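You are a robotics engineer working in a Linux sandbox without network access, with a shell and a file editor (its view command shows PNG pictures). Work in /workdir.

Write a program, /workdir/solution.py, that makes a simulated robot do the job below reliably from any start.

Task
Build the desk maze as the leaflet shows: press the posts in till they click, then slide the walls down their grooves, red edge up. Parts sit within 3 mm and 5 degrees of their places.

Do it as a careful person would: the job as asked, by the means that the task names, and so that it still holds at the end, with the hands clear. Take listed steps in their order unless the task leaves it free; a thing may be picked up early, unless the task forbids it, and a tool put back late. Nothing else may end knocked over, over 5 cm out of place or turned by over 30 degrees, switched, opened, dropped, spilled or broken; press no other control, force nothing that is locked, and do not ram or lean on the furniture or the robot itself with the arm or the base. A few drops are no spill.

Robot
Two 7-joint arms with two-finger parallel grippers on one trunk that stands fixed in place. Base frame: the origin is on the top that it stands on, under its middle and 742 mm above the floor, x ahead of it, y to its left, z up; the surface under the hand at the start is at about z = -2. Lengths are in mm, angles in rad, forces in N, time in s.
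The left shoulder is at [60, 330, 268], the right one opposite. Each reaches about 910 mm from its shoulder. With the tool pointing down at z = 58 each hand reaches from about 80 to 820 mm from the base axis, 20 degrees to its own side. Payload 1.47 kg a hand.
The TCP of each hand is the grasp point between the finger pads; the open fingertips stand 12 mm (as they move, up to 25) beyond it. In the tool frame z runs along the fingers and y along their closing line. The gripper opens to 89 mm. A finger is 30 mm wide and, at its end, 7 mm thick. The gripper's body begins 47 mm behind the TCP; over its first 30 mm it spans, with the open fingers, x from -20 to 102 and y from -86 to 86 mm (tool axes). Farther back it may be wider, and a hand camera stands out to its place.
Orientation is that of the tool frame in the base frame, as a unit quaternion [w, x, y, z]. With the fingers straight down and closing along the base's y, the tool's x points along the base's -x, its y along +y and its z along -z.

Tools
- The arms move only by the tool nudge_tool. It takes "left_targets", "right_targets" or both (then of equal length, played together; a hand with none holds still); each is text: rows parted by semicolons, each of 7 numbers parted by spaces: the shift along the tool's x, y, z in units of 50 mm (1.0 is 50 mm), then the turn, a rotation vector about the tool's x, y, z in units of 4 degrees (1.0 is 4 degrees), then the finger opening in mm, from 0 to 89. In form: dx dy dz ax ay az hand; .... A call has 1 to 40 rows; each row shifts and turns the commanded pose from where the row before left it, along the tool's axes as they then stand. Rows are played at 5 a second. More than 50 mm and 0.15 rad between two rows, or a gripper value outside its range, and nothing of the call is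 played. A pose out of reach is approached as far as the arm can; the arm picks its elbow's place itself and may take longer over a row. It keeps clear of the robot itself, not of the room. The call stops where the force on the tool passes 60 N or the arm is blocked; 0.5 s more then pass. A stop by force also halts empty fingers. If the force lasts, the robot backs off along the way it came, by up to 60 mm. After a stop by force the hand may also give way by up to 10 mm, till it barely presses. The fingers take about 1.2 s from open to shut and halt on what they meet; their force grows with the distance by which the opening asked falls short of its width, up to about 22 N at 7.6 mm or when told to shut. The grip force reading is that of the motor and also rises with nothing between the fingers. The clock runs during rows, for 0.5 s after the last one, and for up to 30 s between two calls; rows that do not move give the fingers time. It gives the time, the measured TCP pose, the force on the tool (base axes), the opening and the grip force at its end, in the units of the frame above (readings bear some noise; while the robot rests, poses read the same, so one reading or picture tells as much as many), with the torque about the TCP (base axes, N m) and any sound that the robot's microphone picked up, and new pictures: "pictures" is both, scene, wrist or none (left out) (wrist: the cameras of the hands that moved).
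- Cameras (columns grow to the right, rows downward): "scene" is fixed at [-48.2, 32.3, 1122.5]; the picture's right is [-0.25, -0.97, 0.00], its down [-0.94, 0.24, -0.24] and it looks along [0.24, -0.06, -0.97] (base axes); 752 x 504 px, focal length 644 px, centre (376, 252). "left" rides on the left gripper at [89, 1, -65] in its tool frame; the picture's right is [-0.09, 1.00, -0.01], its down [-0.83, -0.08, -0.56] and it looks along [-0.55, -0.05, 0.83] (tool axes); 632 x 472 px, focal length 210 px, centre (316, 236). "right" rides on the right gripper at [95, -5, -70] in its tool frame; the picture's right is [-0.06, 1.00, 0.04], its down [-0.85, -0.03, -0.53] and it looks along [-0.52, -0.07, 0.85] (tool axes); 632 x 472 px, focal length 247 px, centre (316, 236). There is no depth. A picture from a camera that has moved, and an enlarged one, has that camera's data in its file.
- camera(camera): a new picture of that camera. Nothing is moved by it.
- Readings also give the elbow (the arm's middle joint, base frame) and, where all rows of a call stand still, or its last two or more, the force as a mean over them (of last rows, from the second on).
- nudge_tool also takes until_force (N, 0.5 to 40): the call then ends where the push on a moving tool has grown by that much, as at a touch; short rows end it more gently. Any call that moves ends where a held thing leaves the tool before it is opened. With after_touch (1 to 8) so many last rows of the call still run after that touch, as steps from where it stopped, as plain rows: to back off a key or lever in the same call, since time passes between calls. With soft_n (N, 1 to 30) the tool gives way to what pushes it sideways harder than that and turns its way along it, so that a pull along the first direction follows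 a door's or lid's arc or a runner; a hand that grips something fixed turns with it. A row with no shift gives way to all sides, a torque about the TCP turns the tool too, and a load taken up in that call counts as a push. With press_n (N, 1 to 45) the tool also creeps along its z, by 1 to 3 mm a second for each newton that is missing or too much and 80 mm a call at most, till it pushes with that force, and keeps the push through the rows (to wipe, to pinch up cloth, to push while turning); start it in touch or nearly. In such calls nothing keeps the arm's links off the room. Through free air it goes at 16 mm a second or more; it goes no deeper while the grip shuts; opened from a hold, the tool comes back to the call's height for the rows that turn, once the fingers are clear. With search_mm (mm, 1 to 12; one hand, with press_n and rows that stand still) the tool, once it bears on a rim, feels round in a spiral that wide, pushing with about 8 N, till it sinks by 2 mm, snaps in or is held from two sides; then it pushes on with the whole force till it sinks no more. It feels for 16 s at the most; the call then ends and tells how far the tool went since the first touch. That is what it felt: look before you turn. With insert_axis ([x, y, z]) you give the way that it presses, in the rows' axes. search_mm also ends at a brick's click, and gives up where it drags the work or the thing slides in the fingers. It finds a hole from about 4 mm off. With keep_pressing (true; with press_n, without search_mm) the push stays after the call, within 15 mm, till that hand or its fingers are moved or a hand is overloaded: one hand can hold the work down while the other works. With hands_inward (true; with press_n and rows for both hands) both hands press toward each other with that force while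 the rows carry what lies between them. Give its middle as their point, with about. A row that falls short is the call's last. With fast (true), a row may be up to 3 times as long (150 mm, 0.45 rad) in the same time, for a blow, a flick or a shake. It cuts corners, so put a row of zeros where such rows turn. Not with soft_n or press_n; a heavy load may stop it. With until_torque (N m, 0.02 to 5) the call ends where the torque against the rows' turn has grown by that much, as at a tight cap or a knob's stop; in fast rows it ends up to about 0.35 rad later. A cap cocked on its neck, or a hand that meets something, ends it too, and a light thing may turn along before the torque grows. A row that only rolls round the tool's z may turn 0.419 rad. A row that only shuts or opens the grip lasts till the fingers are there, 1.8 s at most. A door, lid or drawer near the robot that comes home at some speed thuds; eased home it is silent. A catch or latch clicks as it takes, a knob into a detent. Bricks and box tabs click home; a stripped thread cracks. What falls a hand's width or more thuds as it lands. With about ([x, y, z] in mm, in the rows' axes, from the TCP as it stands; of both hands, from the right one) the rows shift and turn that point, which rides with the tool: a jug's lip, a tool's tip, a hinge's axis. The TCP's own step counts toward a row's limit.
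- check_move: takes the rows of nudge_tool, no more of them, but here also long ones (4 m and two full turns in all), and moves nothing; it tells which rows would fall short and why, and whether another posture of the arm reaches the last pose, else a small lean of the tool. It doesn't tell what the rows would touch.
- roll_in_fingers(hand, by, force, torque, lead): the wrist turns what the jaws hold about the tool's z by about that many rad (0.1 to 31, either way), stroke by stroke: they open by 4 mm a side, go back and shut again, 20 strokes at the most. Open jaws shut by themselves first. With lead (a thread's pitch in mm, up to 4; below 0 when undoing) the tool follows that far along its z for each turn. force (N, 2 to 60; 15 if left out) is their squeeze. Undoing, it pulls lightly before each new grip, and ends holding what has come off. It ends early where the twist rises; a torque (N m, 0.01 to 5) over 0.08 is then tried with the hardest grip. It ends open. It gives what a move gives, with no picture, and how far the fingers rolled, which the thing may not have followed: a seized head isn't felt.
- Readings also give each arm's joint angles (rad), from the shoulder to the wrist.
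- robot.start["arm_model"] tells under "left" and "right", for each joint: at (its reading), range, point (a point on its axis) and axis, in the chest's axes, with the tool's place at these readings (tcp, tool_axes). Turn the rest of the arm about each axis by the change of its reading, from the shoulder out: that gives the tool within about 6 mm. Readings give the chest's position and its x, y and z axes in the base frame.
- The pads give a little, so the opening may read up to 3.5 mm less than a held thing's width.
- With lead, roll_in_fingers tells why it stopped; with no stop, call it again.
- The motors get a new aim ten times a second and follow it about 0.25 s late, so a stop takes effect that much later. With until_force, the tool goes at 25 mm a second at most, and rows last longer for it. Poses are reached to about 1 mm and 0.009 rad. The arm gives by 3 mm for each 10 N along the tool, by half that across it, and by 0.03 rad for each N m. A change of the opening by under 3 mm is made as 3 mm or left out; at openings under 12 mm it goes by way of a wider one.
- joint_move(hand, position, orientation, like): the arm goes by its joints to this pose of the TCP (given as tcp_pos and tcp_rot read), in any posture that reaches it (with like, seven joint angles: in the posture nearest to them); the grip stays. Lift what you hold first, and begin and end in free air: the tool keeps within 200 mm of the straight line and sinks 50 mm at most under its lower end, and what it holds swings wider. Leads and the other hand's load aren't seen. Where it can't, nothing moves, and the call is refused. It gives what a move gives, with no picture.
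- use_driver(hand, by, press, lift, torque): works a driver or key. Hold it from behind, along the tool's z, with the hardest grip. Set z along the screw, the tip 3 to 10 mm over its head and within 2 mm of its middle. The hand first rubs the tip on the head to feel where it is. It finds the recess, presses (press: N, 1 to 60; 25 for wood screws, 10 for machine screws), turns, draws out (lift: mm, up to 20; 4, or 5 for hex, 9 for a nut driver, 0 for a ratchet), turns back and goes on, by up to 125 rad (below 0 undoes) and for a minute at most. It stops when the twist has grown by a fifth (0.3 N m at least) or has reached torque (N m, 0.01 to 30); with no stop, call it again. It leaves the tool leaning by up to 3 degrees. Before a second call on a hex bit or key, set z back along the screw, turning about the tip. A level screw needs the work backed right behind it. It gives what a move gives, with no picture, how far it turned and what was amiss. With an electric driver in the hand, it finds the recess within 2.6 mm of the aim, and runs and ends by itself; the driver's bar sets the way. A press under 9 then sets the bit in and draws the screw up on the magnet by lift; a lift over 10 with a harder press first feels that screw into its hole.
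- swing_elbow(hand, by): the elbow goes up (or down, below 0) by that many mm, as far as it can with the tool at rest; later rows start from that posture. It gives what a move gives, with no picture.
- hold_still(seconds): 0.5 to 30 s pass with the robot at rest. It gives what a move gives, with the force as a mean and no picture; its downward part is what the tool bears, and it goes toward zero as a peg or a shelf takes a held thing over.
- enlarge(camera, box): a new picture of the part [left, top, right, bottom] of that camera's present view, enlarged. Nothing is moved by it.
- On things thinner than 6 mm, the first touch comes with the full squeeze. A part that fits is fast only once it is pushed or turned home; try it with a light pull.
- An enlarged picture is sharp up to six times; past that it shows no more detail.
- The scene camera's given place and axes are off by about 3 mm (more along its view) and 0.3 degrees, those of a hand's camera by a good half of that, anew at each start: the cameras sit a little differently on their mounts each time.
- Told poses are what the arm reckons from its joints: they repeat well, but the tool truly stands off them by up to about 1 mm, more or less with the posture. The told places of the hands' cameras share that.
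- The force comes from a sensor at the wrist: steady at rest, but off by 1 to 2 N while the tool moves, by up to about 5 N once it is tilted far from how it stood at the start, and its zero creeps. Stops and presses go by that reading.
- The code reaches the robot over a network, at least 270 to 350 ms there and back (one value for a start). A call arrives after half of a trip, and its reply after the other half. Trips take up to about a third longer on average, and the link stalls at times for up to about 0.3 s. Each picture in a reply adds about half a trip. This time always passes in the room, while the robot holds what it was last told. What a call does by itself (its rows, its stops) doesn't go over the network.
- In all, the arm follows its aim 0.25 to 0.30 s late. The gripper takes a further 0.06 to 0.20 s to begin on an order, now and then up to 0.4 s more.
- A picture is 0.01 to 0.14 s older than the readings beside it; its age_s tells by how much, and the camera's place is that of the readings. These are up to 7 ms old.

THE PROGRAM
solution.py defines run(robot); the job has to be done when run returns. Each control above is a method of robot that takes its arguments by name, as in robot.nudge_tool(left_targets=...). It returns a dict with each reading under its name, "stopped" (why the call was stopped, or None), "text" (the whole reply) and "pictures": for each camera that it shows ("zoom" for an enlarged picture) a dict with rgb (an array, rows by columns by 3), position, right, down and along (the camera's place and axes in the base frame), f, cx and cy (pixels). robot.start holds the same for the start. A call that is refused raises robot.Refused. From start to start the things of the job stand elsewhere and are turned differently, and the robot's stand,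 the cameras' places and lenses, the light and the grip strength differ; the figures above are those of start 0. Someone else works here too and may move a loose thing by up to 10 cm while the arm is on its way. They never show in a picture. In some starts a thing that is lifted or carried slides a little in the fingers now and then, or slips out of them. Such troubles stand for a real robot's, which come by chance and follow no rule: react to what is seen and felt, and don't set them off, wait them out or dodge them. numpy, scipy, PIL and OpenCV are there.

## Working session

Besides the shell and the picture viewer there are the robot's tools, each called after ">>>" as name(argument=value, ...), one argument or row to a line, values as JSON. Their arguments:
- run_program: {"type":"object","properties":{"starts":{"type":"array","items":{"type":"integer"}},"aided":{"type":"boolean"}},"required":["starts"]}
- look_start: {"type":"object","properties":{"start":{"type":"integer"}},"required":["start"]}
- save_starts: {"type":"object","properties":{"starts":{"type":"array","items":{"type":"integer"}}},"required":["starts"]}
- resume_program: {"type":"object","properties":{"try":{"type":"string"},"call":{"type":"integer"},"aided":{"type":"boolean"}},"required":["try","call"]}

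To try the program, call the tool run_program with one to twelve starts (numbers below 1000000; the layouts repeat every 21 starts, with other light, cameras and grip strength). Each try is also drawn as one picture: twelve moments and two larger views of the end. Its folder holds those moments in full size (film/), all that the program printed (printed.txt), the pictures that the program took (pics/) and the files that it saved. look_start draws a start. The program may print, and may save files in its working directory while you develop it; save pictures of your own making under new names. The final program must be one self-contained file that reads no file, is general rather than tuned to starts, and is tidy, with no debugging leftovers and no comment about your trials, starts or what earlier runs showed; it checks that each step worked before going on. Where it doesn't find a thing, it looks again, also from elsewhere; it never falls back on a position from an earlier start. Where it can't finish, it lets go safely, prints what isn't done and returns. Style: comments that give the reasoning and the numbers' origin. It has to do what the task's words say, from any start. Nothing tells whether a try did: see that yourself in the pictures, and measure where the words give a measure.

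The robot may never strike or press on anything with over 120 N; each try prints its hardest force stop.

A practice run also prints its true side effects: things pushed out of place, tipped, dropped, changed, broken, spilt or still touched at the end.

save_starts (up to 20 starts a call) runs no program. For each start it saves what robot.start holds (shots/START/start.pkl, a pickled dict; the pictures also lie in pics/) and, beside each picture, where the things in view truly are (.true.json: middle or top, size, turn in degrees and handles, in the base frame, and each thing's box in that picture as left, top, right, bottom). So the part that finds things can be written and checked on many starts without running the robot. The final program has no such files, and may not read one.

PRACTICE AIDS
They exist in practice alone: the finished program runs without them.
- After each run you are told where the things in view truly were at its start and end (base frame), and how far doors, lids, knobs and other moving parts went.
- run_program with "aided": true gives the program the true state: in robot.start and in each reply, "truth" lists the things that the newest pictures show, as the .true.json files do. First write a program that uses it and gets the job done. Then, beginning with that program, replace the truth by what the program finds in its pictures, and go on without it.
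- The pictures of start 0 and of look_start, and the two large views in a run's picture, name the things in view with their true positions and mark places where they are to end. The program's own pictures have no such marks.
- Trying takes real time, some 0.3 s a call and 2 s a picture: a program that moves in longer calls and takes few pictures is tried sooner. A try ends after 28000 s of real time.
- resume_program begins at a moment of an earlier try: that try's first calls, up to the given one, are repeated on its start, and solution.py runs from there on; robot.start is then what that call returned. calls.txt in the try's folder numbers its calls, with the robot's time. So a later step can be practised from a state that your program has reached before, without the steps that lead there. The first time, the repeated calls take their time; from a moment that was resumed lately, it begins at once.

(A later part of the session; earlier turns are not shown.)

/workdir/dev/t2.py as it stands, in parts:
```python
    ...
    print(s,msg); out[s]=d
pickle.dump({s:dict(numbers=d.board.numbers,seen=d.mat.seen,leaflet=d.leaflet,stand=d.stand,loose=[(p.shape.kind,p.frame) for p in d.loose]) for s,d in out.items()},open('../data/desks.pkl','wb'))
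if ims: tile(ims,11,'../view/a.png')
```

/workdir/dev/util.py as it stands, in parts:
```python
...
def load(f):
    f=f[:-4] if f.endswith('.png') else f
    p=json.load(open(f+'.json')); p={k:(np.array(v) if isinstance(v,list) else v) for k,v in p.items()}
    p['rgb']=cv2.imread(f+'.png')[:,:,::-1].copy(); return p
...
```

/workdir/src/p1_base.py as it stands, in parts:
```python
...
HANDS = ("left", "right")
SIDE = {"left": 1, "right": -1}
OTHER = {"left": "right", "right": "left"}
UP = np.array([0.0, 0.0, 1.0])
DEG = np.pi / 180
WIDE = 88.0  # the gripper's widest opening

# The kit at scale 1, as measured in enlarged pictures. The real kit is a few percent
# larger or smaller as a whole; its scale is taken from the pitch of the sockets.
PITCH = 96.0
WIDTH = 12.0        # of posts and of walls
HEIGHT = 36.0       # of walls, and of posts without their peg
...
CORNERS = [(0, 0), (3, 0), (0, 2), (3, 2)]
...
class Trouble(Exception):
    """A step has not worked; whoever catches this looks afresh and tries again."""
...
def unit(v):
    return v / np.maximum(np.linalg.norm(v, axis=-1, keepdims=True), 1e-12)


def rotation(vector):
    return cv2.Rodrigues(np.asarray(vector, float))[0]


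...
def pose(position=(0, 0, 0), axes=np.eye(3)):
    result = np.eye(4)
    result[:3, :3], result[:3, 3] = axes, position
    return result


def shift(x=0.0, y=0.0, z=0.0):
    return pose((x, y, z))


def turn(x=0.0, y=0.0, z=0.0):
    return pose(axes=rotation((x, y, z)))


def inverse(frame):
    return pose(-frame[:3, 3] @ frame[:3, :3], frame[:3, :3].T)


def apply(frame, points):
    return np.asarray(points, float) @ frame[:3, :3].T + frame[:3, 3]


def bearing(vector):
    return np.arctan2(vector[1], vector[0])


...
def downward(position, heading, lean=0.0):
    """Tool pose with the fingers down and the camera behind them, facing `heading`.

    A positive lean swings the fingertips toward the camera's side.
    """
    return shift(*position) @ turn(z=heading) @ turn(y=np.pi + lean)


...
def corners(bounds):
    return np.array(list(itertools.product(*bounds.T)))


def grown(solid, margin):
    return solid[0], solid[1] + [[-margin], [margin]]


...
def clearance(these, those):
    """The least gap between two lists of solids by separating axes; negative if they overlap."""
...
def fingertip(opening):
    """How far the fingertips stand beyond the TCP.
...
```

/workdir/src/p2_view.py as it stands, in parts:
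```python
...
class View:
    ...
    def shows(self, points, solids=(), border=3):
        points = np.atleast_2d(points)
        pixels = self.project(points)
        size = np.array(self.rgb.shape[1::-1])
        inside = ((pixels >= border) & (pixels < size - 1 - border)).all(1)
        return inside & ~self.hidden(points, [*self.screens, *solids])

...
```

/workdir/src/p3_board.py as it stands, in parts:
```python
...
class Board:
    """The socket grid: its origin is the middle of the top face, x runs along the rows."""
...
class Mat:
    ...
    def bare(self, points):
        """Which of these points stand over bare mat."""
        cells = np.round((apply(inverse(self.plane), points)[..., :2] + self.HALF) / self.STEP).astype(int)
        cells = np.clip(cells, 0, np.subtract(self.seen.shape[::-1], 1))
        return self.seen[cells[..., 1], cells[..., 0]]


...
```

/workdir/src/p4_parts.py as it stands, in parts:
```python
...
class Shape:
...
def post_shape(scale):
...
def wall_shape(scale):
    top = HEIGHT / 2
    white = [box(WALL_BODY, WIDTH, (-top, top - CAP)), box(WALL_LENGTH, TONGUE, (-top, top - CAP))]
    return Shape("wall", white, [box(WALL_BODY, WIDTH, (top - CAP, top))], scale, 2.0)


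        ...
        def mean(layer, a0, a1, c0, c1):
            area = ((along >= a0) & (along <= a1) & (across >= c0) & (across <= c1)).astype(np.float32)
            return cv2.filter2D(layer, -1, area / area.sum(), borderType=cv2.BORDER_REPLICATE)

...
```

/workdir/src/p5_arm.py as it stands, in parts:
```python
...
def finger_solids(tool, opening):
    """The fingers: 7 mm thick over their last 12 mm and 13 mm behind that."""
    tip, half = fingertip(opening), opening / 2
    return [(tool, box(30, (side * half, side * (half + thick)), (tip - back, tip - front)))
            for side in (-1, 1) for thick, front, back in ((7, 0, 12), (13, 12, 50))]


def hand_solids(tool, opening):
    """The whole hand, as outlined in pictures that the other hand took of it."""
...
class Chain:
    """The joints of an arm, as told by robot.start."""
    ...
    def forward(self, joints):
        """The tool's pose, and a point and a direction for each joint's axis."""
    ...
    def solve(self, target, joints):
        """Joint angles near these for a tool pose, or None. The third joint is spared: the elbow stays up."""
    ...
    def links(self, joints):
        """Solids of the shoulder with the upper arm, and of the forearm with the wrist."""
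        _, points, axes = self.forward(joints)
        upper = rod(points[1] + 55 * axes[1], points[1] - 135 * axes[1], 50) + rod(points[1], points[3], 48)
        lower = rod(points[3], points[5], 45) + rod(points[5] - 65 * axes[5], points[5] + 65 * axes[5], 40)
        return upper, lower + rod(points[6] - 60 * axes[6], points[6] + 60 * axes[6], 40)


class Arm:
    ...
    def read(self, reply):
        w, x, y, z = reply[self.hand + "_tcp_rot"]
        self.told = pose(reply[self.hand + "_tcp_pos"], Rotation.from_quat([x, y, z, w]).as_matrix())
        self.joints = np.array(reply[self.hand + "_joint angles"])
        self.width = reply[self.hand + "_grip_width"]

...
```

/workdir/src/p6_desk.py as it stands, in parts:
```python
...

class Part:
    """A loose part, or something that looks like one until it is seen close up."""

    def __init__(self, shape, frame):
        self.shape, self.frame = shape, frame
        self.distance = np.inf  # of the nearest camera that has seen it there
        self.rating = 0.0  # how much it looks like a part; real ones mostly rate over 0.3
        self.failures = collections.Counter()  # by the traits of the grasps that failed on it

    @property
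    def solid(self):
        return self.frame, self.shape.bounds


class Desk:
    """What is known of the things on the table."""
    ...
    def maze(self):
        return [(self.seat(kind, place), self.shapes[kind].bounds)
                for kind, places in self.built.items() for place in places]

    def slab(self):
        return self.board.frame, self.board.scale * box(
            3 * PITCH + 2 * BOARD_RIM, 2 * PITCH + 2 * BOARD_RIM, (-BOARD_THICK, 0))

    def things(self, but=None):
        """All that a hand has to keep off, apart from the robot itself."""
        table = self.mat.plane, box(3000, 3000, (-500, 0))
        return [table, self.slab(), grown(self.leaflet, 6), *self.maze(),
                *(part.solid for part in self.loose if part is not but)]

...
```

View /workdir/view/a.png

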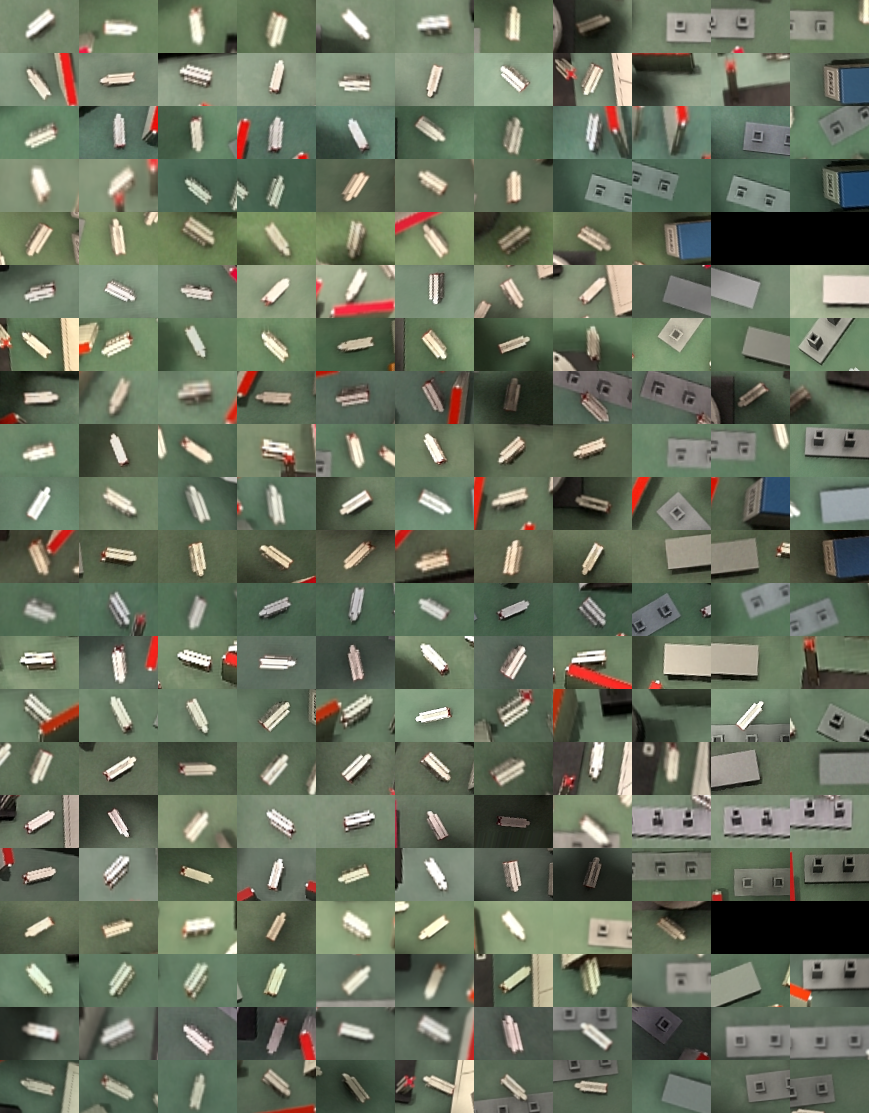

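```bash
cd /workdir && cat > src/p7_plan.py <<'EOF'


# --------------------------------------------------------------------------- planning

# A way for an arm to get to a tool pose: straight down from `hover`, where its posture
# is `joints`, while the other arm stands in its resting place number `rest`.
Approach = collections.namedtuple("Approach", "cost arm tool hover joints rest")

# A grasp on a part as it lies: half turns of the hand, its lean along the part, how far
# from the part's middle, and the gap beside each finger.
Grasp = collections.namedtuple("Grasp", "flip lean offset gap")


def lie(part):
    """Which of a part's axes stands most upright, which the fingers close along, and the third."""
    upright = np.abs(part.frame[2, :3]).argmax()
    return upright, *sorted({0, 1, 2} - {upright}, key=lambda k: np.ptp(part.shape.bounds[:, k]))


def grasp_pose(part, grasp):
    """The tool's pose for a grasp, the width between the fingers, and the part's pose in the hand."""
    _, closing, along = lie(part)
    width = np.ptp(part.shape.bounds[:, closing])
    heading = bearing(part.frame[:, along]) + grasp.flip * np.pi
    point = part.frame[:3, 3] + grasp.offset * part.frame[:3, along]
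    half = np.abs(part.frame[2, :3]) @ (part.shape.bounds[1] * (np.arange(3) != along))
    # The fingers reach 18 mm down a tall part, and to just over the foot of a low one.
    point[2] += max(half - 18, 1.2 - half + 15 * abs(np.sin(grasp.lean)))
    tool = downward(point, heading, grasp.lean) @ shift(z=-fingertip(min(width, 18)))
    # The pads centre the part between them and turn it square.
    held = inverse(tool) @ part.frame
    square = held[:3, closing] * np.sign(held[1, closing])
    held[:3, :3] = rotation(unit(np.cross(square, (0, 1, 0))) * np.arccos(min(square[1], 1))) @ held[:3, :3]
    held[1, 3] = 0
    return tool, width, held


def handovers(shape, held, width):
    """Grips from the red side for a second hand: [(cost, its pose in the first hand's frame)]."""
    giver = hand_solids(np.eye(4), width + 2 * GAP) + finger_solids(np.eye(4), width)
    depths, offsets, rolls = (((15, 12, 9), (0, 5, -5), 4) if shape.kind == "post"
                              else ((18,), (0, 10, -10, 20, -20), 2))
    options = []
    for depth, offset, roll in itertools.product(depths, offsets, range(rolls)):
        taker = (held @ turn(z=roll * 2 * np.pi / rolls) @ shift(offset, 0, shape.bounds[1, 2] - depth)
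                 @ turn(y=np.pi) @ shift(z=-fingertip(WIDTH)))
        if abs(taker[2, 2]) < 0.7:  # the hands meet at 45 to 135 degrees
            opened = hand_solids(taker, np.ptp(shape.bounds[:, 1]) + 2 * GAP)
            if clearance(giver, opened[:4] + [grown(solid, 5) for solid in opened[4:]]) > 2.5:
                options.append(((depths[0] - depth) / 4 + abs(offset) / 15 + 1 - abs(taker[1, 1]), taker))
    return sorted(options, key=lambda option: option[0])


def fit_to_build(shape, held):
    """Whether a part is held from its red side and squarely enough to be put in."""
    return held[2, 2] < -np.cos(17 * DEG) and abs(held[0, 3]) < (22 if shape.kind == "wall" else 12)


class Planner:
    """Chooses grasps and postures that keep the arms clear of the desk and of each other."""

    def __init__(self, arms):
        self.arms = arms
        self.desk = None
        self.rests = {hand: [] for hand in HANDS}
        for hand, outward in itertools.product(HANDS, np.array([15, 45, 75]) * DEG):
            chain = arms[hand].chain
            place = apply(shift(*chain.shoulder[:2]) @ turn(z=SIDE[hand] * outward), (250, 0, 300))
            tool = downward(place, SIDE[hand] * (outward - 105 * DEG))
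            self.rests[hand].append((tool, chain.posture(tool)))

    def body(self, arm, joints):
        """Solids of a whole arm in a posture."""
        return sum(arm.chain.links(joints), hand_solids(arm.chain.forward(joints)[0], WIDE))

    def approach(self, arm, tool, opening, lift=None):
        """The cheapest Approach to a tool pose, or None."""
        desk = self.desk
        hover = shift(z=desk.board.table + HOVER - tool[2, 3] if lift is None else lift) @ tool
        hands = hand_solids(tool, opening) + hand_solids(hover, opening)
        other, best = self.arms[OTHER[arm.hand]], None
        for twist in (0.0, 2.8, -2.8):  # with its wrist turned over, an arm reaches closer to its own column
            low = arm.chain.posture(tool, twist)
            high = None if low is None else arm.chain.solve(hover, low)
            if high is None:
                continue
            moving, room = list(hands), []
            for joints, place in ((low, tool), (high, hover)):
                upper, lower = arm.chain.links(joints)
                room.append(clearance(hand_solids(place, opening), upper))
                moving += lower
            room += [clearance(moving, desk.stand), clearance(moving, [desk.leaflet]) + 15]
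            for rest, (_, posture) in enumerate(self.rests[other.hand]):
                least = min(*room, clearance(moving, self.body(other, posture)))
                cost = (abs(twist) / 2 + abs(low[2]) + 0.3 * rest + max(20 - least, 0) / 5
                        + 2 * max(abs(low[6]) - 2.7, 0) + max(1.6 - low[3], 0))
                if least > 0 and (best is None or cost < best.cost):
                    best = Approach(cost, arm, tool, hover, high, rest)
                if least == min(room):
                    break
            if best and best.cost < 1.4:
                break
        return best

    def finger_cost(self, part, tool, opening):
        """What speaks against lowering the open hand over a part; infinite if it would touch."""
        desk = self.desk
        things = desk.things(but=part)
        hand = hand_solids(tool, opening)
        if clearance(hand, things) < 0.3:
            return np.inf
        on_table = desk.level(part.frame[:3, 3]) == desk.board.table
        tips = apply(tool, [(x, side * (opening / 2 + y), fingertip(opening))
                            for x in range(-16, 17, 4) for side in (-1, 1) for y in (2, 5, 8)])
        clutter = 1 - desk.mat.bare(tips).mean() if on_table and tips[:, 2].min() < desk.board.z - 4 else 0
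        return max(5 - clearance(hand, things[2 - on_table:]), 0) / 2 + 3 * clutter

    def pick(self, part, limit=np.inf):
        """The cheapest way under `limit` to take a part, as (Approach, Grasp), or None."""
        upright = lie(part)[0] == 2
        offsets = {("wall", True): (0, 10, -10, 20, -20, 32, -32), ("wall", False): (30, -30, 38, -38, 0),
                   ("post", True): (0, 8, -8), ("post", False): (-15, -19, -12, -9, 0, 15)}[part.shape.kind, upright]
        leans = np.array([0, 8, -8, 15, -15, 25, -25, 38, -38][:9 if upright else 7]) * DEG
        choices = []
        for hand, grasp in itertools.product(HANDS, itertools.product((0, 1), leans, offsets, (GAP, 3.0))):
            grasp = Grasp(*grasp)
            far = np.linalg.norm(part.frame[:2, 3] - self.arms[hand].chain.shoulder[:2]) / 500
            failed = sum(part.failures[trait] for trait in (hand, *enumerate(grasp), (hand, grasp)))
            choices.append((far + abs(grasp.lean) * (3 if upright else 7) + abs(grasp.offset - offsets[0]) / 60
                            + (GAP - grasp.gap) / 6 + failed, hand, grasp))
        best = None
        for cost, hand, grasp in sorted(choices):
            if cost >= limit:
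                break
            tool, width, held = grasp_pose(part, grasp)
            cost += self.finger_cost(part, tool, width + 2 * grasp.gap)
            way = self.approach(self.arms[hand], tool, width + 2 * grasp.gap) if cost < limit else None
            if way is None:
                continue
            cost += way.cost
            if cost < limit and not fit_to_build(part.shape, held):
                # It needs the other hand, or failing that has to be set down and taken anew.
                cost += min([5, *(extra for extra, _ in handovers(part.shape, held, width))])
            if cost < limit:
                best, limit = (way._replace(cost=cost), grasp), cost - 0.1
        return best

    def placing(self, arm, place):
        """(Approach, the part's final pose) for putting in what the arm holds, or None."""
        kind, options = arm.part.shape.kind, []
        turns = 4 if kind == "post" else 2
        for k in range(turns if fit_to_build(arm.part.shape, arm.held) else 0):
            seat = self.desk.seat(kind, place) @ turn(z=k * 2 * np.pi / turns)
            tool = seat @ inverse(arm.held)
            way = self.approach(arm, tool, arm.width + 2 * GAP)
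            if way and clearance(hand_solids(tool, arm.width + 2 * GAP), [self.desk.slab(), *self.desk.maze()]) > 1:
                options.append((way.cost + abs(way.joints[6] - arm.joints[6]) / 10, way, seat))
        return min(options, key=lambda option: option[0])[1:] if options else None

    def meeting(self, giver):
        """Approaches of the giving and of the taking hand for a hand-over, or None.

        The hands lean toward each other over the board, where nothing tall stands.
        """
        taker, options = self.arms[OTHER[giver.hand]], []
        for extra, relative in handovers(giver.part.shape, giver.held, giver.width)[:4]:
            down, across = unit(relative[:3, 2] + UP), SIDE[giver.hand] * unit(relative[:3, 2] - UP)
            pair = pose(giver.held[:3, 3], np.column_stack([np.cross(down, across), across, -down]))
            for ahead, yaw in itertools.product((340, 300), (0, 0.35, -0.35)):
                tool = shift(ahead, 0, self.desk.board.table + HOVER) @ turn(z=yaw) @ inverse(pair)
                ways = (self.approach(giver, tool, giver.width, 0),
                        self.approach(taker, tool @ relative @ shift(z=-STAND_OFF), WIDTH + 2 * GAP, 0))
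                both = hand_solids(tool, giver.width) + hand_solids(tool @ relative, WIDTH)
                if all(ways) and clearance(both, self.desk.things()) > 8:
                    options.append((extra + abs(yaw) + ways[0].cost + ways[1].cost, ways))
        return min(options, key=lambda option: option[0])[1] if options else None

    def viewpoint(self, point, height, heading):
        """An Approach from which an empty hand sees a point, facing near `heading`; or None."""
        hands = sorted(HANDS, key=lambda hand: -SIDE[hand] * point[1])
        for back, swerve, hand in itertools.product((0, 90, 180), (0, 1, -1, 2, -2, 3), hands):
            arm = self.arms[hand]
            tool = downward((*point[:2], self.desk.board.table + height), heading + swerve) @ shift(x=back)
            arm.lens.frame = tool @ arm.bracket
            if not arm.part and arm.lens.shows(point, [self.desk.leaflet, *self.desk.stand], border=40).all():
                way = self.approach(arm, tool, WIDE, 0)
                if way and way.cost < 1.4:
                    return way
        return None

    def route(self, arm, tool, joints):
        """How high to lift before and after a move by the joints: (start, end, the end's joints)."""
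        things = self.desk.things()
        for height in (HOVER, HOVER + 60, HOVER + 120, HOVER + 180):
            start, end = (shift(z=max(self.desk.board.table + height - frame[2, 3], 0)) @ frame
                          for frame in (arm.tool, tool))
            first, last = arm.chain.solve(start, arm.joints), arm.chain.solve(end, joints)
            if first is None or last is None:
                continue
            room = [clearance(arm.solids(arm.chain.forward(between)[0]), things)
                    for between in np.linspace(first, last, 20)]
            if min(room) > min(20, room[0] - 2, room[-1] - 2):
                return start, end, last
        raise Trouble(f"the {arm.hand} arm has no clear way")

    def free_spot(self, arm):
        """An Approach for setting the held part down level on bare mat, with room around it."""
        desk, shape = self.desk, arm.part.shape
        upright = np.abs(arm.held[2, :3]).argmax()
        top = -np.eye(3)[upright] * np.sign(arm.held[2, upright])
        level = np.array([np.roll(top, 1), np.cross(top, np.roll(top, 1)), top])
        height = -(corners(shape.bounds) @ top).min()
        room = ndimage.distance_transform_edt(ndimage.binary_closing(desk.mat.seen, iterations=2)) * Mat.STEP
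        spots = []
        for cell in np.argwhere(room[::15, ::15] > 45) * 15:
            point = apply(desk.mat.plane, [*(cell[::-1] * Mat.STEP - Mat.HALF), height])
            reach = min(np.linalg.norm(point[:2] - other.chain.shoulder[:2]) for other in self.arms.values())
            if 300 < reach < 520 and point[0] > 150:
                spots.append((np.linalg.norm(point - arm.tool[:3, 3]) - 8 * min(room[tuple(cell)], 70), *point))
        for (_, *point), yaw in itertools.product(sorted(spots), np.arange(4) * np.pi / 2):
            frame = shift(*point) @ turn(z=yaw) @ pose(axes=level)
            tool = frame @ inverse(arm.held)
            if clearance(arm.solids(tool, arm.width + 2 * GAP), desk.things()[1:]) > 20:
                way = self.approach(arm, tool, arm.width + 2 * GAP)
                if way and way.cost < 1.4:
                    return way
        raise Trouble("there is no free spot on the table")
EOF
python - <<'EOF'
p='/workdir/src/p1_base.py'; s=open(p).read()
s=s.replace("WIDE = 88.0  # the gripper's widest opening\n",'''
WIDE = 88.0       # the gripper's widest opening
GAP = 6.0         # between an open finger and its part: thrice what sight and arm are off by
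HOVER = 140.0     # of the TCP over the table in transit: a held wall clears the maze by 40 mm
STAND_OFF = 45.0  # from which the taking hand closes in at a hand-over
'''); open(p,'w').write(s)
p='/workdir/src/p6_desk.py'; s=open(p).read()
s=s.replace("for part in self.loose if part is not but)]","for part in self.loose if part is not but and part.rating > SURE)]").replace('''# how much it looks like a part; real ones mostly rate over 0.3''','''# how much it looks like a part''')
s=s.replace("class Part:","SURE = 0.25  # parts lying free rate higher than this; labels, strips and shadows lower\n\n\nclass Part:")
s=s.replace('"""All that a hand has to keep off, apart from the robot itself."""','"""All that a hand has to keep off, apart from the robot itself: table, board, then the rest."""')
open(p,'w').write(s)
EOF
cd dev; cat >> lib.py <<'EOF'
class FakeArm:
    def __init__(s,st,h): s.hand=h; s.chain=Chain(st,h); s.part=None; s.joints=s.chain.rest; s.width=12
    solids=Arm.solids
def fake(s):
    D=pickle.load(open('/workdir/data/desks.pkl','rb'))[s]; d=Desk.__new__(Desk); b=d.board=Board(*D['numbers'])
    d.shapes={"post":post_shape(b.scale),"wall":wall_shape(b.scale)}; d.built={"post":list(CORNERS),"wall":[]}; d.stand=D['stand']; d.leaflet=D['leaflet']; d.mat=Mat(b); d.mat.seen=D['seen']
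    T=pickle.load(open(f'/workdir/data/s{s}.pkl','rb'))['truth']; d.loose=[]
    for t in T:
        if t['name']=='short wall': p=Part(d.shapes['wall'],shift(*t['centre'][:2],b.table+18*b.scale)@turn(z=t['yaw']*DEG)); p.rating=1; d.loose.append(p)
    for k,f,r in D['loose']:
        if k=='post' and r>0.24: p=Part(d.shapes['post'],f); p.rating=r; d.loose.append(p)
    st=pickle.load(open('/workdir/shots/0/start.pkl','rb')); pl=Planner({h:FakeArm(st,h) for h in HANDS}); pl.desk=d
    return d,pl
EOF
sed -i 's/(p.shape.kind,p.frame)/(p.shape.kind,p.frame,p.rating)/' t2.py; python t2.py >/dev/null
cat > t9.py <<'EOF'
from lib import *
for s in eval(sys.argv[1]):
    d,pl=fake(s); t0=time.time()
    for p in d.loose:
        f=p.frame
        for fl in range(2 if p.shape.kind=='post' else 1):
            p.frame=f@turn(x=fl*np.pi); t=time.time(); r=pl.pick(p)
            if r is None: print(s,p.shape.kind,f[:2,3].round(),'NONE',round(time.time()-t,1))
            elif r[0].cost>2.6: print(s,p.shape.kind,f[:2,3].round(),round(r[0].cost,1),r[0].arm.hand,'lean',round(r[1].lean/DEG),r[1][2:],'rest',r[0].rest,'J3,5',r[0].joints[[2,4]].round(1),round(time.time()-t,1))
        p.frame=f
EOF
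(timeout 500 python t9.py "range(21,31)" > /tmp/a.txt & timeout 500 python t9.py "range(31,42)" > /tmp/b.txt; wait); cat /tmp/a.txt /tmp/b.txt
```

```text
21 post [189. 270.] 3.5 left lean 0 (-15, 6.0) rest 0 J3,5 [-0.4  2.9] 4.9
21 post [189. 270.] 2.7 left lean -8 (-15, 6.0) rest 0 J3,5 [ 0. -3.] 2.8
21 post [166. 326.] 3.3 left lean -25 (-15, 6.0) rest 0 J3,5 [ 0.  -0.1] 4.5
21 post [166. 326.] 8.8 left lean -25 (15, 6.0) rest 0 J3,5 [ 0.  -0.1] 7.6
21 post [ 287. -328.] 3.3 left lean 0 (-12, 6.0) rest 1 J3,5 [ 0. -0.] 1.8
21 post [ 553. -305.] 4.9 right lean -8 (-19, 6.0) rest 0 J3,5 [-0.   0.2] 1.3
21 post [ 192. -198.] 2.7 left lean 0 (-9, 6.0) rest 0 J3,5 [-0. -0.] 1.8
22 wall [ 107. -234.] 2.8 left lean -15 (20, 6.0) rest 1 J3,5 [0.  0.3] 7.6
22 post [381. 188.] 3.3 left lean 0 (-15, 3.0) rest 0 J3,5 [-0. -0.] 1.2
22 post [ 386. -254.] 6.7 right lean 0 (15, 6.0) rest 0 J3,5 [0. 0.] 1.4
22 post [ 484. -129.] 6.0 right lean 15 (-19, 3.0) rest 0 J3,5 [-0.  -0.3] 0.4
22 post [ 484. -129.] 10.2 right lean -8 (15, 3.0) rest 0 J3,5 [ 0.  -0.2] 0.3
23 wall [134. 253.] 2.8 left lean -8 (20, 6.0) rest 0 J3,5 [-0.1  3. ] 6.1
23 post [122. 114.] 4.9 left lean 0 (-12, 3.0) rest 0 J3,5 [0. 0.] 1.8
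23 post [122. 114.] 3.0 right lean 0 (-15, 6.0) rest 2 J3,5 [0. 0.] 1.3
23 post [215. 275.] 2.7 left lean -8 (-15, 6.0) rest 0 J3,5 [0.1 3. ] 3.0
23 post [215. 275.] 2.7 left lean -8 (-15, 6.0) rest 0 J3,5 [-0. -3.] 3.0
23 post [ 195. -376.] 4.5 right lean 0 (-15, 6.0) rest 0 J3,5 [ 0.4 -2.8] 6.2
23 post [ 195. -376.] 2.7 right lean -8 (-15, 6.0) rest 0 J3,5 [-0.1  3. ] 2.6
25 wall [ 114. -257.] 5.8 right lean -15 (-20, 6.0) rest 0 J3,5 [-0. -3.] 9.9
25 wall [472. -20.] 3.1 right lean 0 (-20, 3.0) rest 0 J3,5 [0. 0.] 0.2
25 post [112. 230.] 3.3 left lean -25 (-15, 6.0) rest 0 J3,5 [ 0.  -0.1] 4.7
25 post [112. 230.] 8.8 left lean -25 (15, 6.0) rest 0 J3,5 [ 0.  -0.1] 8.0
25 post [446. 248.] 3.7 left lean 0 (-19, 6.0) rest 0 J3,5 [-0. -0.] 0.2
25 post [235. 263.] 2.8 left lean -8 (-15, 6.0) rest 0 J3,5 [0.1 3. ] 3.2
25 post [235. 263.] 2.8 left lean 0 (-15, 6.0) rest 0 J3,5 [ 0.3 -3. ] 3.3
25 post [74. 53.] NONE 6.2
25 post [74. 53.] NONE 6.5
25 post [ 137. -412.] 11.1 right lean -15 (15, 6.0) rest 0 J3,5 [0.2 3. ] 6.9
25 post [ 137. -412.] 5.0 right lean -15 (-19, 6.0) rest 0 J3,5 [0.2 3. ] 6.1
26 post [501. 122.] 7.9 left lean -8 (0, 3.0) rest 0 J3,5 [-0.   0.1] 0.8
26 post [501. 122.] 8.0 left lean 0 (-9, 6.0) rest 0 J3,5 [-0. -0.] 0.7
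26 post [   1. -208.] 7.0 right lean 0 (-15, 6.0) rest 0 J3,5 [ 0.3 -2.9] 7.4
26 post [   1. -208.] 3.1 right lean 0 (-19, 6.0) rest 0 J3,5 [ 0.3 -3. ] 3.9
27 post [241. 304.] 2.8 left lean -8 (-15, 6.0) rest 0 J3,5 [0.1 3. ] 3.1
27 post [ 186. -352.] 5.0 right lean 0 (-15, 6.0) rest 0 J3,5 [ 0.3 -2.9] 6.3
27 post [ 186. -352.] 2.6 right lean -8 (-15, 6.0) rest 0 J3,5 [-0.1  3. ] 2.5
27 post [498. -86.] 5.6 right lean 15 (-15, 3.0) rest 0 J3,5 [-0.   0.2] 1.7
28 post [198. 403.] 4.3 left lean 8 (-19, 6.0) rest 0 J3,5 [ 0. -3.] 2.4
28 post [198. 403.] 5.7 left lean 0 (-15, 3.0) rest 0 J3,5 [-0.5  2.8] 3.3
28 post [148. -40.] 3.7 right lean 0 (-15, 6.0) rest 0 J3,5 [0. 0.] 1.5
28 post [148. -40.] 5.7 right lean 0 (-9, 3.0) rest 0 J3,5 [0. 0.] 1.6
29 post [253. 293.] 4.5 right lean 0 (-9, 3.0) rest 0 J3,5 [0. 0.] 3.4
29 post [253. 293.] 2.6 left lean 0 (-15, 6.0) rest 0 J3,5 [ 0.3 -3. ] 2.2
29 post [211. 370.] 2.7 left lean -8 (-15, 6.0) rest 0 J3,5 [0.1 3. ] 2.7
29 post [211. 370.] 2.7 left lean -8 (-15, 6.0) rest 0 J3,5 [ 0.1 -3. ] 2.7
29 post [246. -98.] 3.0 right lean 0 (-9, 6.0) rest 0 J3,5 [0. 0.] 1.4
29 post [116. 189.] 2.8 left lean 8 (-19, 6.0) rest 0 J3,5 [-0. -3.] 3.3
29 post [116. 189.] 4.5 left lean 0 (-15, 6.0) rest 0 J3,5 [-0.5  2.8] 6.8
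30 wall [168. 298.] 3.6 left lean -8 (10, 6.0) rest 0 J3,5 [-0.9  2.5] 8.1
30 wall [ 152. -272.] 3.0 right lean -15 (20, 6.0) rest 0 J3,5 [0.1 3. ] 7.3
30 wall [ 534. -129.] 10.5 right lean 38 (32, 6.0) rest 0 J3,5 [0.  0.8] 0.3
30 post [142. 191.] 2.7 left lean -8 (-15, 6.0) rest 0 J3,5 [0.1 3. ] 3.3
30 post [142. 191.] 2.7 left lean -8 (-15, 6.0) rest 0 J3,5 [-0.1 -3. ] 3.3
30 post [466. 255.] 3.0 left lean 8 (-15, 6.0) rest 0 J3,5 [-0.  0.] 0.2
30 post [155. 389.] 9.0 left lean -15 (15, 6.0) rest 0 J3,5 [-1.  -0.9] 7.7
30 post [155. 389.] 3.4 left lean -25 (-19, 6.0) rest 0 J3,5 [ 0.  -0.1] 3.6
30 post [200. 450.] 2.8 left lean 0 (-15, 6.0) rest 0 J3,5 [ 0.3 -3. ] 2.8
30 post [ 532. -225.] 2.9 right lean 15 (-19, 6.0) rest 0 J3,5 [0.  0.4] 0.7
31 post [532. 184.] 9.6 left lean 8 (15, 6.0) rest 0 J3,5 [-0.   0.1] 0.7
31 post [532. 184.] 2.7 left lean 0 (-19, 6.0) rest 0 J3,5 [ 0. -0.] 0.1
31 post [  45. -441.] 3.4 right lean -25 (-15, 6.0) rest 0 J3,5 [ 0.  -0.1] 4.1
31 post [  45. -441.] 8.9 right lean -25 (15, 6.0) rest 0 J3,5 [ 0.  -0.1] 7.3
31 post [ 186. -243.] 3.0 left lean 0 (-15, 6.0) rest 1 J3,5 [-0. -0.] 2.3
31 post [ 260. -236.] 3.2 left lean 0 (-15, 3.0) rest 0 J3,5 [-0. -0.] 1.0
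31 post [  17. -227.] 8.8 right lean -25 (15, 6.0) rest 0 J3,5 [ 0.  -0.1] 7.5
31 post [  17. -227.] 3.3 right lean -25 (-15, 6.0) rest 0 J3,5 [ 0.  -0.1] 4.8
32 wall [166. 284.] 3.7 left lean -15 (10, 6.0) rest 0 J3,5 [-0.7  3. ] 7.4
32 post [553. 236.] 7.5 left lean 8 (15, 6.0) rest 0 J3,5 [-0.   0.2] 0.7
33 wall [  46. -230.] 2.6 left lean -15 (20, 6.0) rest 0 J3,5 [0.  0.3] 6.7
33 wall [488. 243.] 7.9 left lean 15 (32, 3.0) rest 0 J3,5 [ 0.  -0.3] 0.4
33 post [183. 221.] 2.6 left lean 0 (-15, 6.0) rest 0 J3,5 [-0.8  2.5] 2.8
33 post [183. 221.] 3.3 left lean 8 (-19, 3.0) rest 0 J3,5 [0. 3.] 4.0
33 post [218. 292.] 2.7 left lean 0 (-15, 6.0) rest 0 J3,5 [-0.8  2.5] 3.0
33 post [218. 292.] 2.7 left lean -8 (-15, 6.0) rest 0 J3,5 [ 0. -3.] 3.1
33 post [ 231. -386.] 2.6 right lean 0 (-15, 6.0) rest 0 J3,5 [ 0.3 -3. ] 2.6
33 post [ 231. -386.] 2.7 right lean -8 (-15, 6.0) rest 0 J3,5 [0.1 3. ] 2.8
33 post [ 183. -206.] 3.0 left lean 0 (-15, 6.0) rest 0 J3,5 [ 0. -0.] 2.3
33 post [  71. -119.] 2.8 left lean 15 (-19, 6.0) rest 0 J3,5 [-0.   0.3] 3.6
34 wall [ 79. 228.] 3.6 left lean -15 (20, 6.0) rest 0 J3,5 [0. 3.] 9.3
34 post [440. 108.] NONE 0.1
34 post [440. 108.] NONE 0.1
34 post [ 535. -383.] 3.0 right lean 8 (-15, 6.0) rest 0 J3,5 [-0.   0.1] 1.0
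34 post [443. 113.] NONE 0.1
34 post [443. 113.] NONE 0.1
35 post [442. 174.] NONE 0.1
35 post [442. 174.] NONE 0.1
35 post [486. 380.] 7.9 left lean 8 (15, 6.0) rest 0 J3,5 [-0.   0.1] 1.4
35 post [ 581. -153.] 5.8 right lean -25 (-19, 3.0) rest 0 J3,5 [-0.1 -0.5] 0.2
35 post [ 581. -153.] 12.1 right lean 25 (15, 6.0) rest 0 J3,5 [-0.1 -0.5] 0.2
36 wall [ 73. 234.] 4.6 left lean -15 (-20, 6.0) rest 0 J3,5 [0. 3.] 9.6
36 post [486. 342.] 5.1 left lean 0 (-12, 3.0) rest 0 J3,5 [-0. -0.] 1.2
36 post [486. 342.] 5.0 left lean 0 (-12, 3.0) rest 0 J3,5 [-0. -0.] 0.9
36 post [190. 491.] 2.7 left lean 0 (-15, 6.0) rest 0 J3,5 [-0.5 -0.5] 2.3
36 post [518. 577.] 2.7 left lean 0 (-19, 6.0) rest 0 J3,5 [ 0. -0.] 0.2
37 post [263. 359.] 3.5 left lean 0 (-15, 6.0) rest 0 J3,5 [ 0.4 -3. ] 3.5
37 post [531. 366.] 6.8 left lean 0 (15, 6.0) rest 0 J3,5 [-0. -0.] 1.0
37 post [ 541. -191.] 2.6 right lean 0 (-15, 6.0) rest 0 J3,5 [-0.3  0.1] 0.5
38 wall [ 501. -331.] 2.7 right lean -15 (-20, 6.0) rest 0 J3,5 [0.5 0.1] 0.2
39 post [220. 228.] 2.7 left lean 0 (-15, 6.0) rest 0 J3,5 [ 0.3 -3. ] 2.8
39 post [591. 263.] NONE 0.1
39 post [591. 263.] NONE 0.1
39 post [519. 113.] 8.2 left lean 0 (0, 3.0) rest 0 J3,5 [-0. -0.] 0.5
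39 post [519. 113.] 7.7 left lean 15 (-12, 3.0) rest 0 J3,5 [ 0.  -0.1] 0.3
39 post [ 177. -252.] 3.4 left lean 15 (-19, 6.0) rest 1 J3,5 [-0.  -0.1] 3.4
40 post [400. 277.] 7.4 left lean -8 (15, 6.0) rest 0 J3,5 [ 0.  -0.1] 0.9
40 post [213. 362.] 4.9 left lean 0 (-15, 6.0) rest 0 J3,5 [-0.5  2.8] 6.8
40 post [159. -47.] 6.6 right lean 0 (15, 6.0) rest 0 J3,5 [0. 0.] 1.6
40 post [ 170. -272.] 7.7 left lean 0 (-15, 6.0) rest 2 J3,5 [ 0. -0.] 4.8
40 post [ 170. -272.] 3.5 right lean -8 (-19, 6.0) rest 0 J3,5 [0. 3.] 2.6
41 post [460. 187.] 8.1 left lean 0 (0, 6.0) rest 0 J3,5 [-0. -0.] 0.4
41 post [460. 187.] 8.1 left lean 0 (0, 6.0) rest 0 J3,5 [-0. -0.] 0.4
41 post [ 579. -215.] 6.6 right lean 0 (15, 6.0) rest 0 J3,5 [0. 0.] 1.8
41 post [ 494. -127.] 3.5 left lean 0 (-15, 3.0) rest 0 J3,5 [-0. -0.] 0.5
41 post [ 494. -127.] 3.2 left lean 0 (-9, 6.0) rest 0 J3,5 [-0. -0.] 0.5
```

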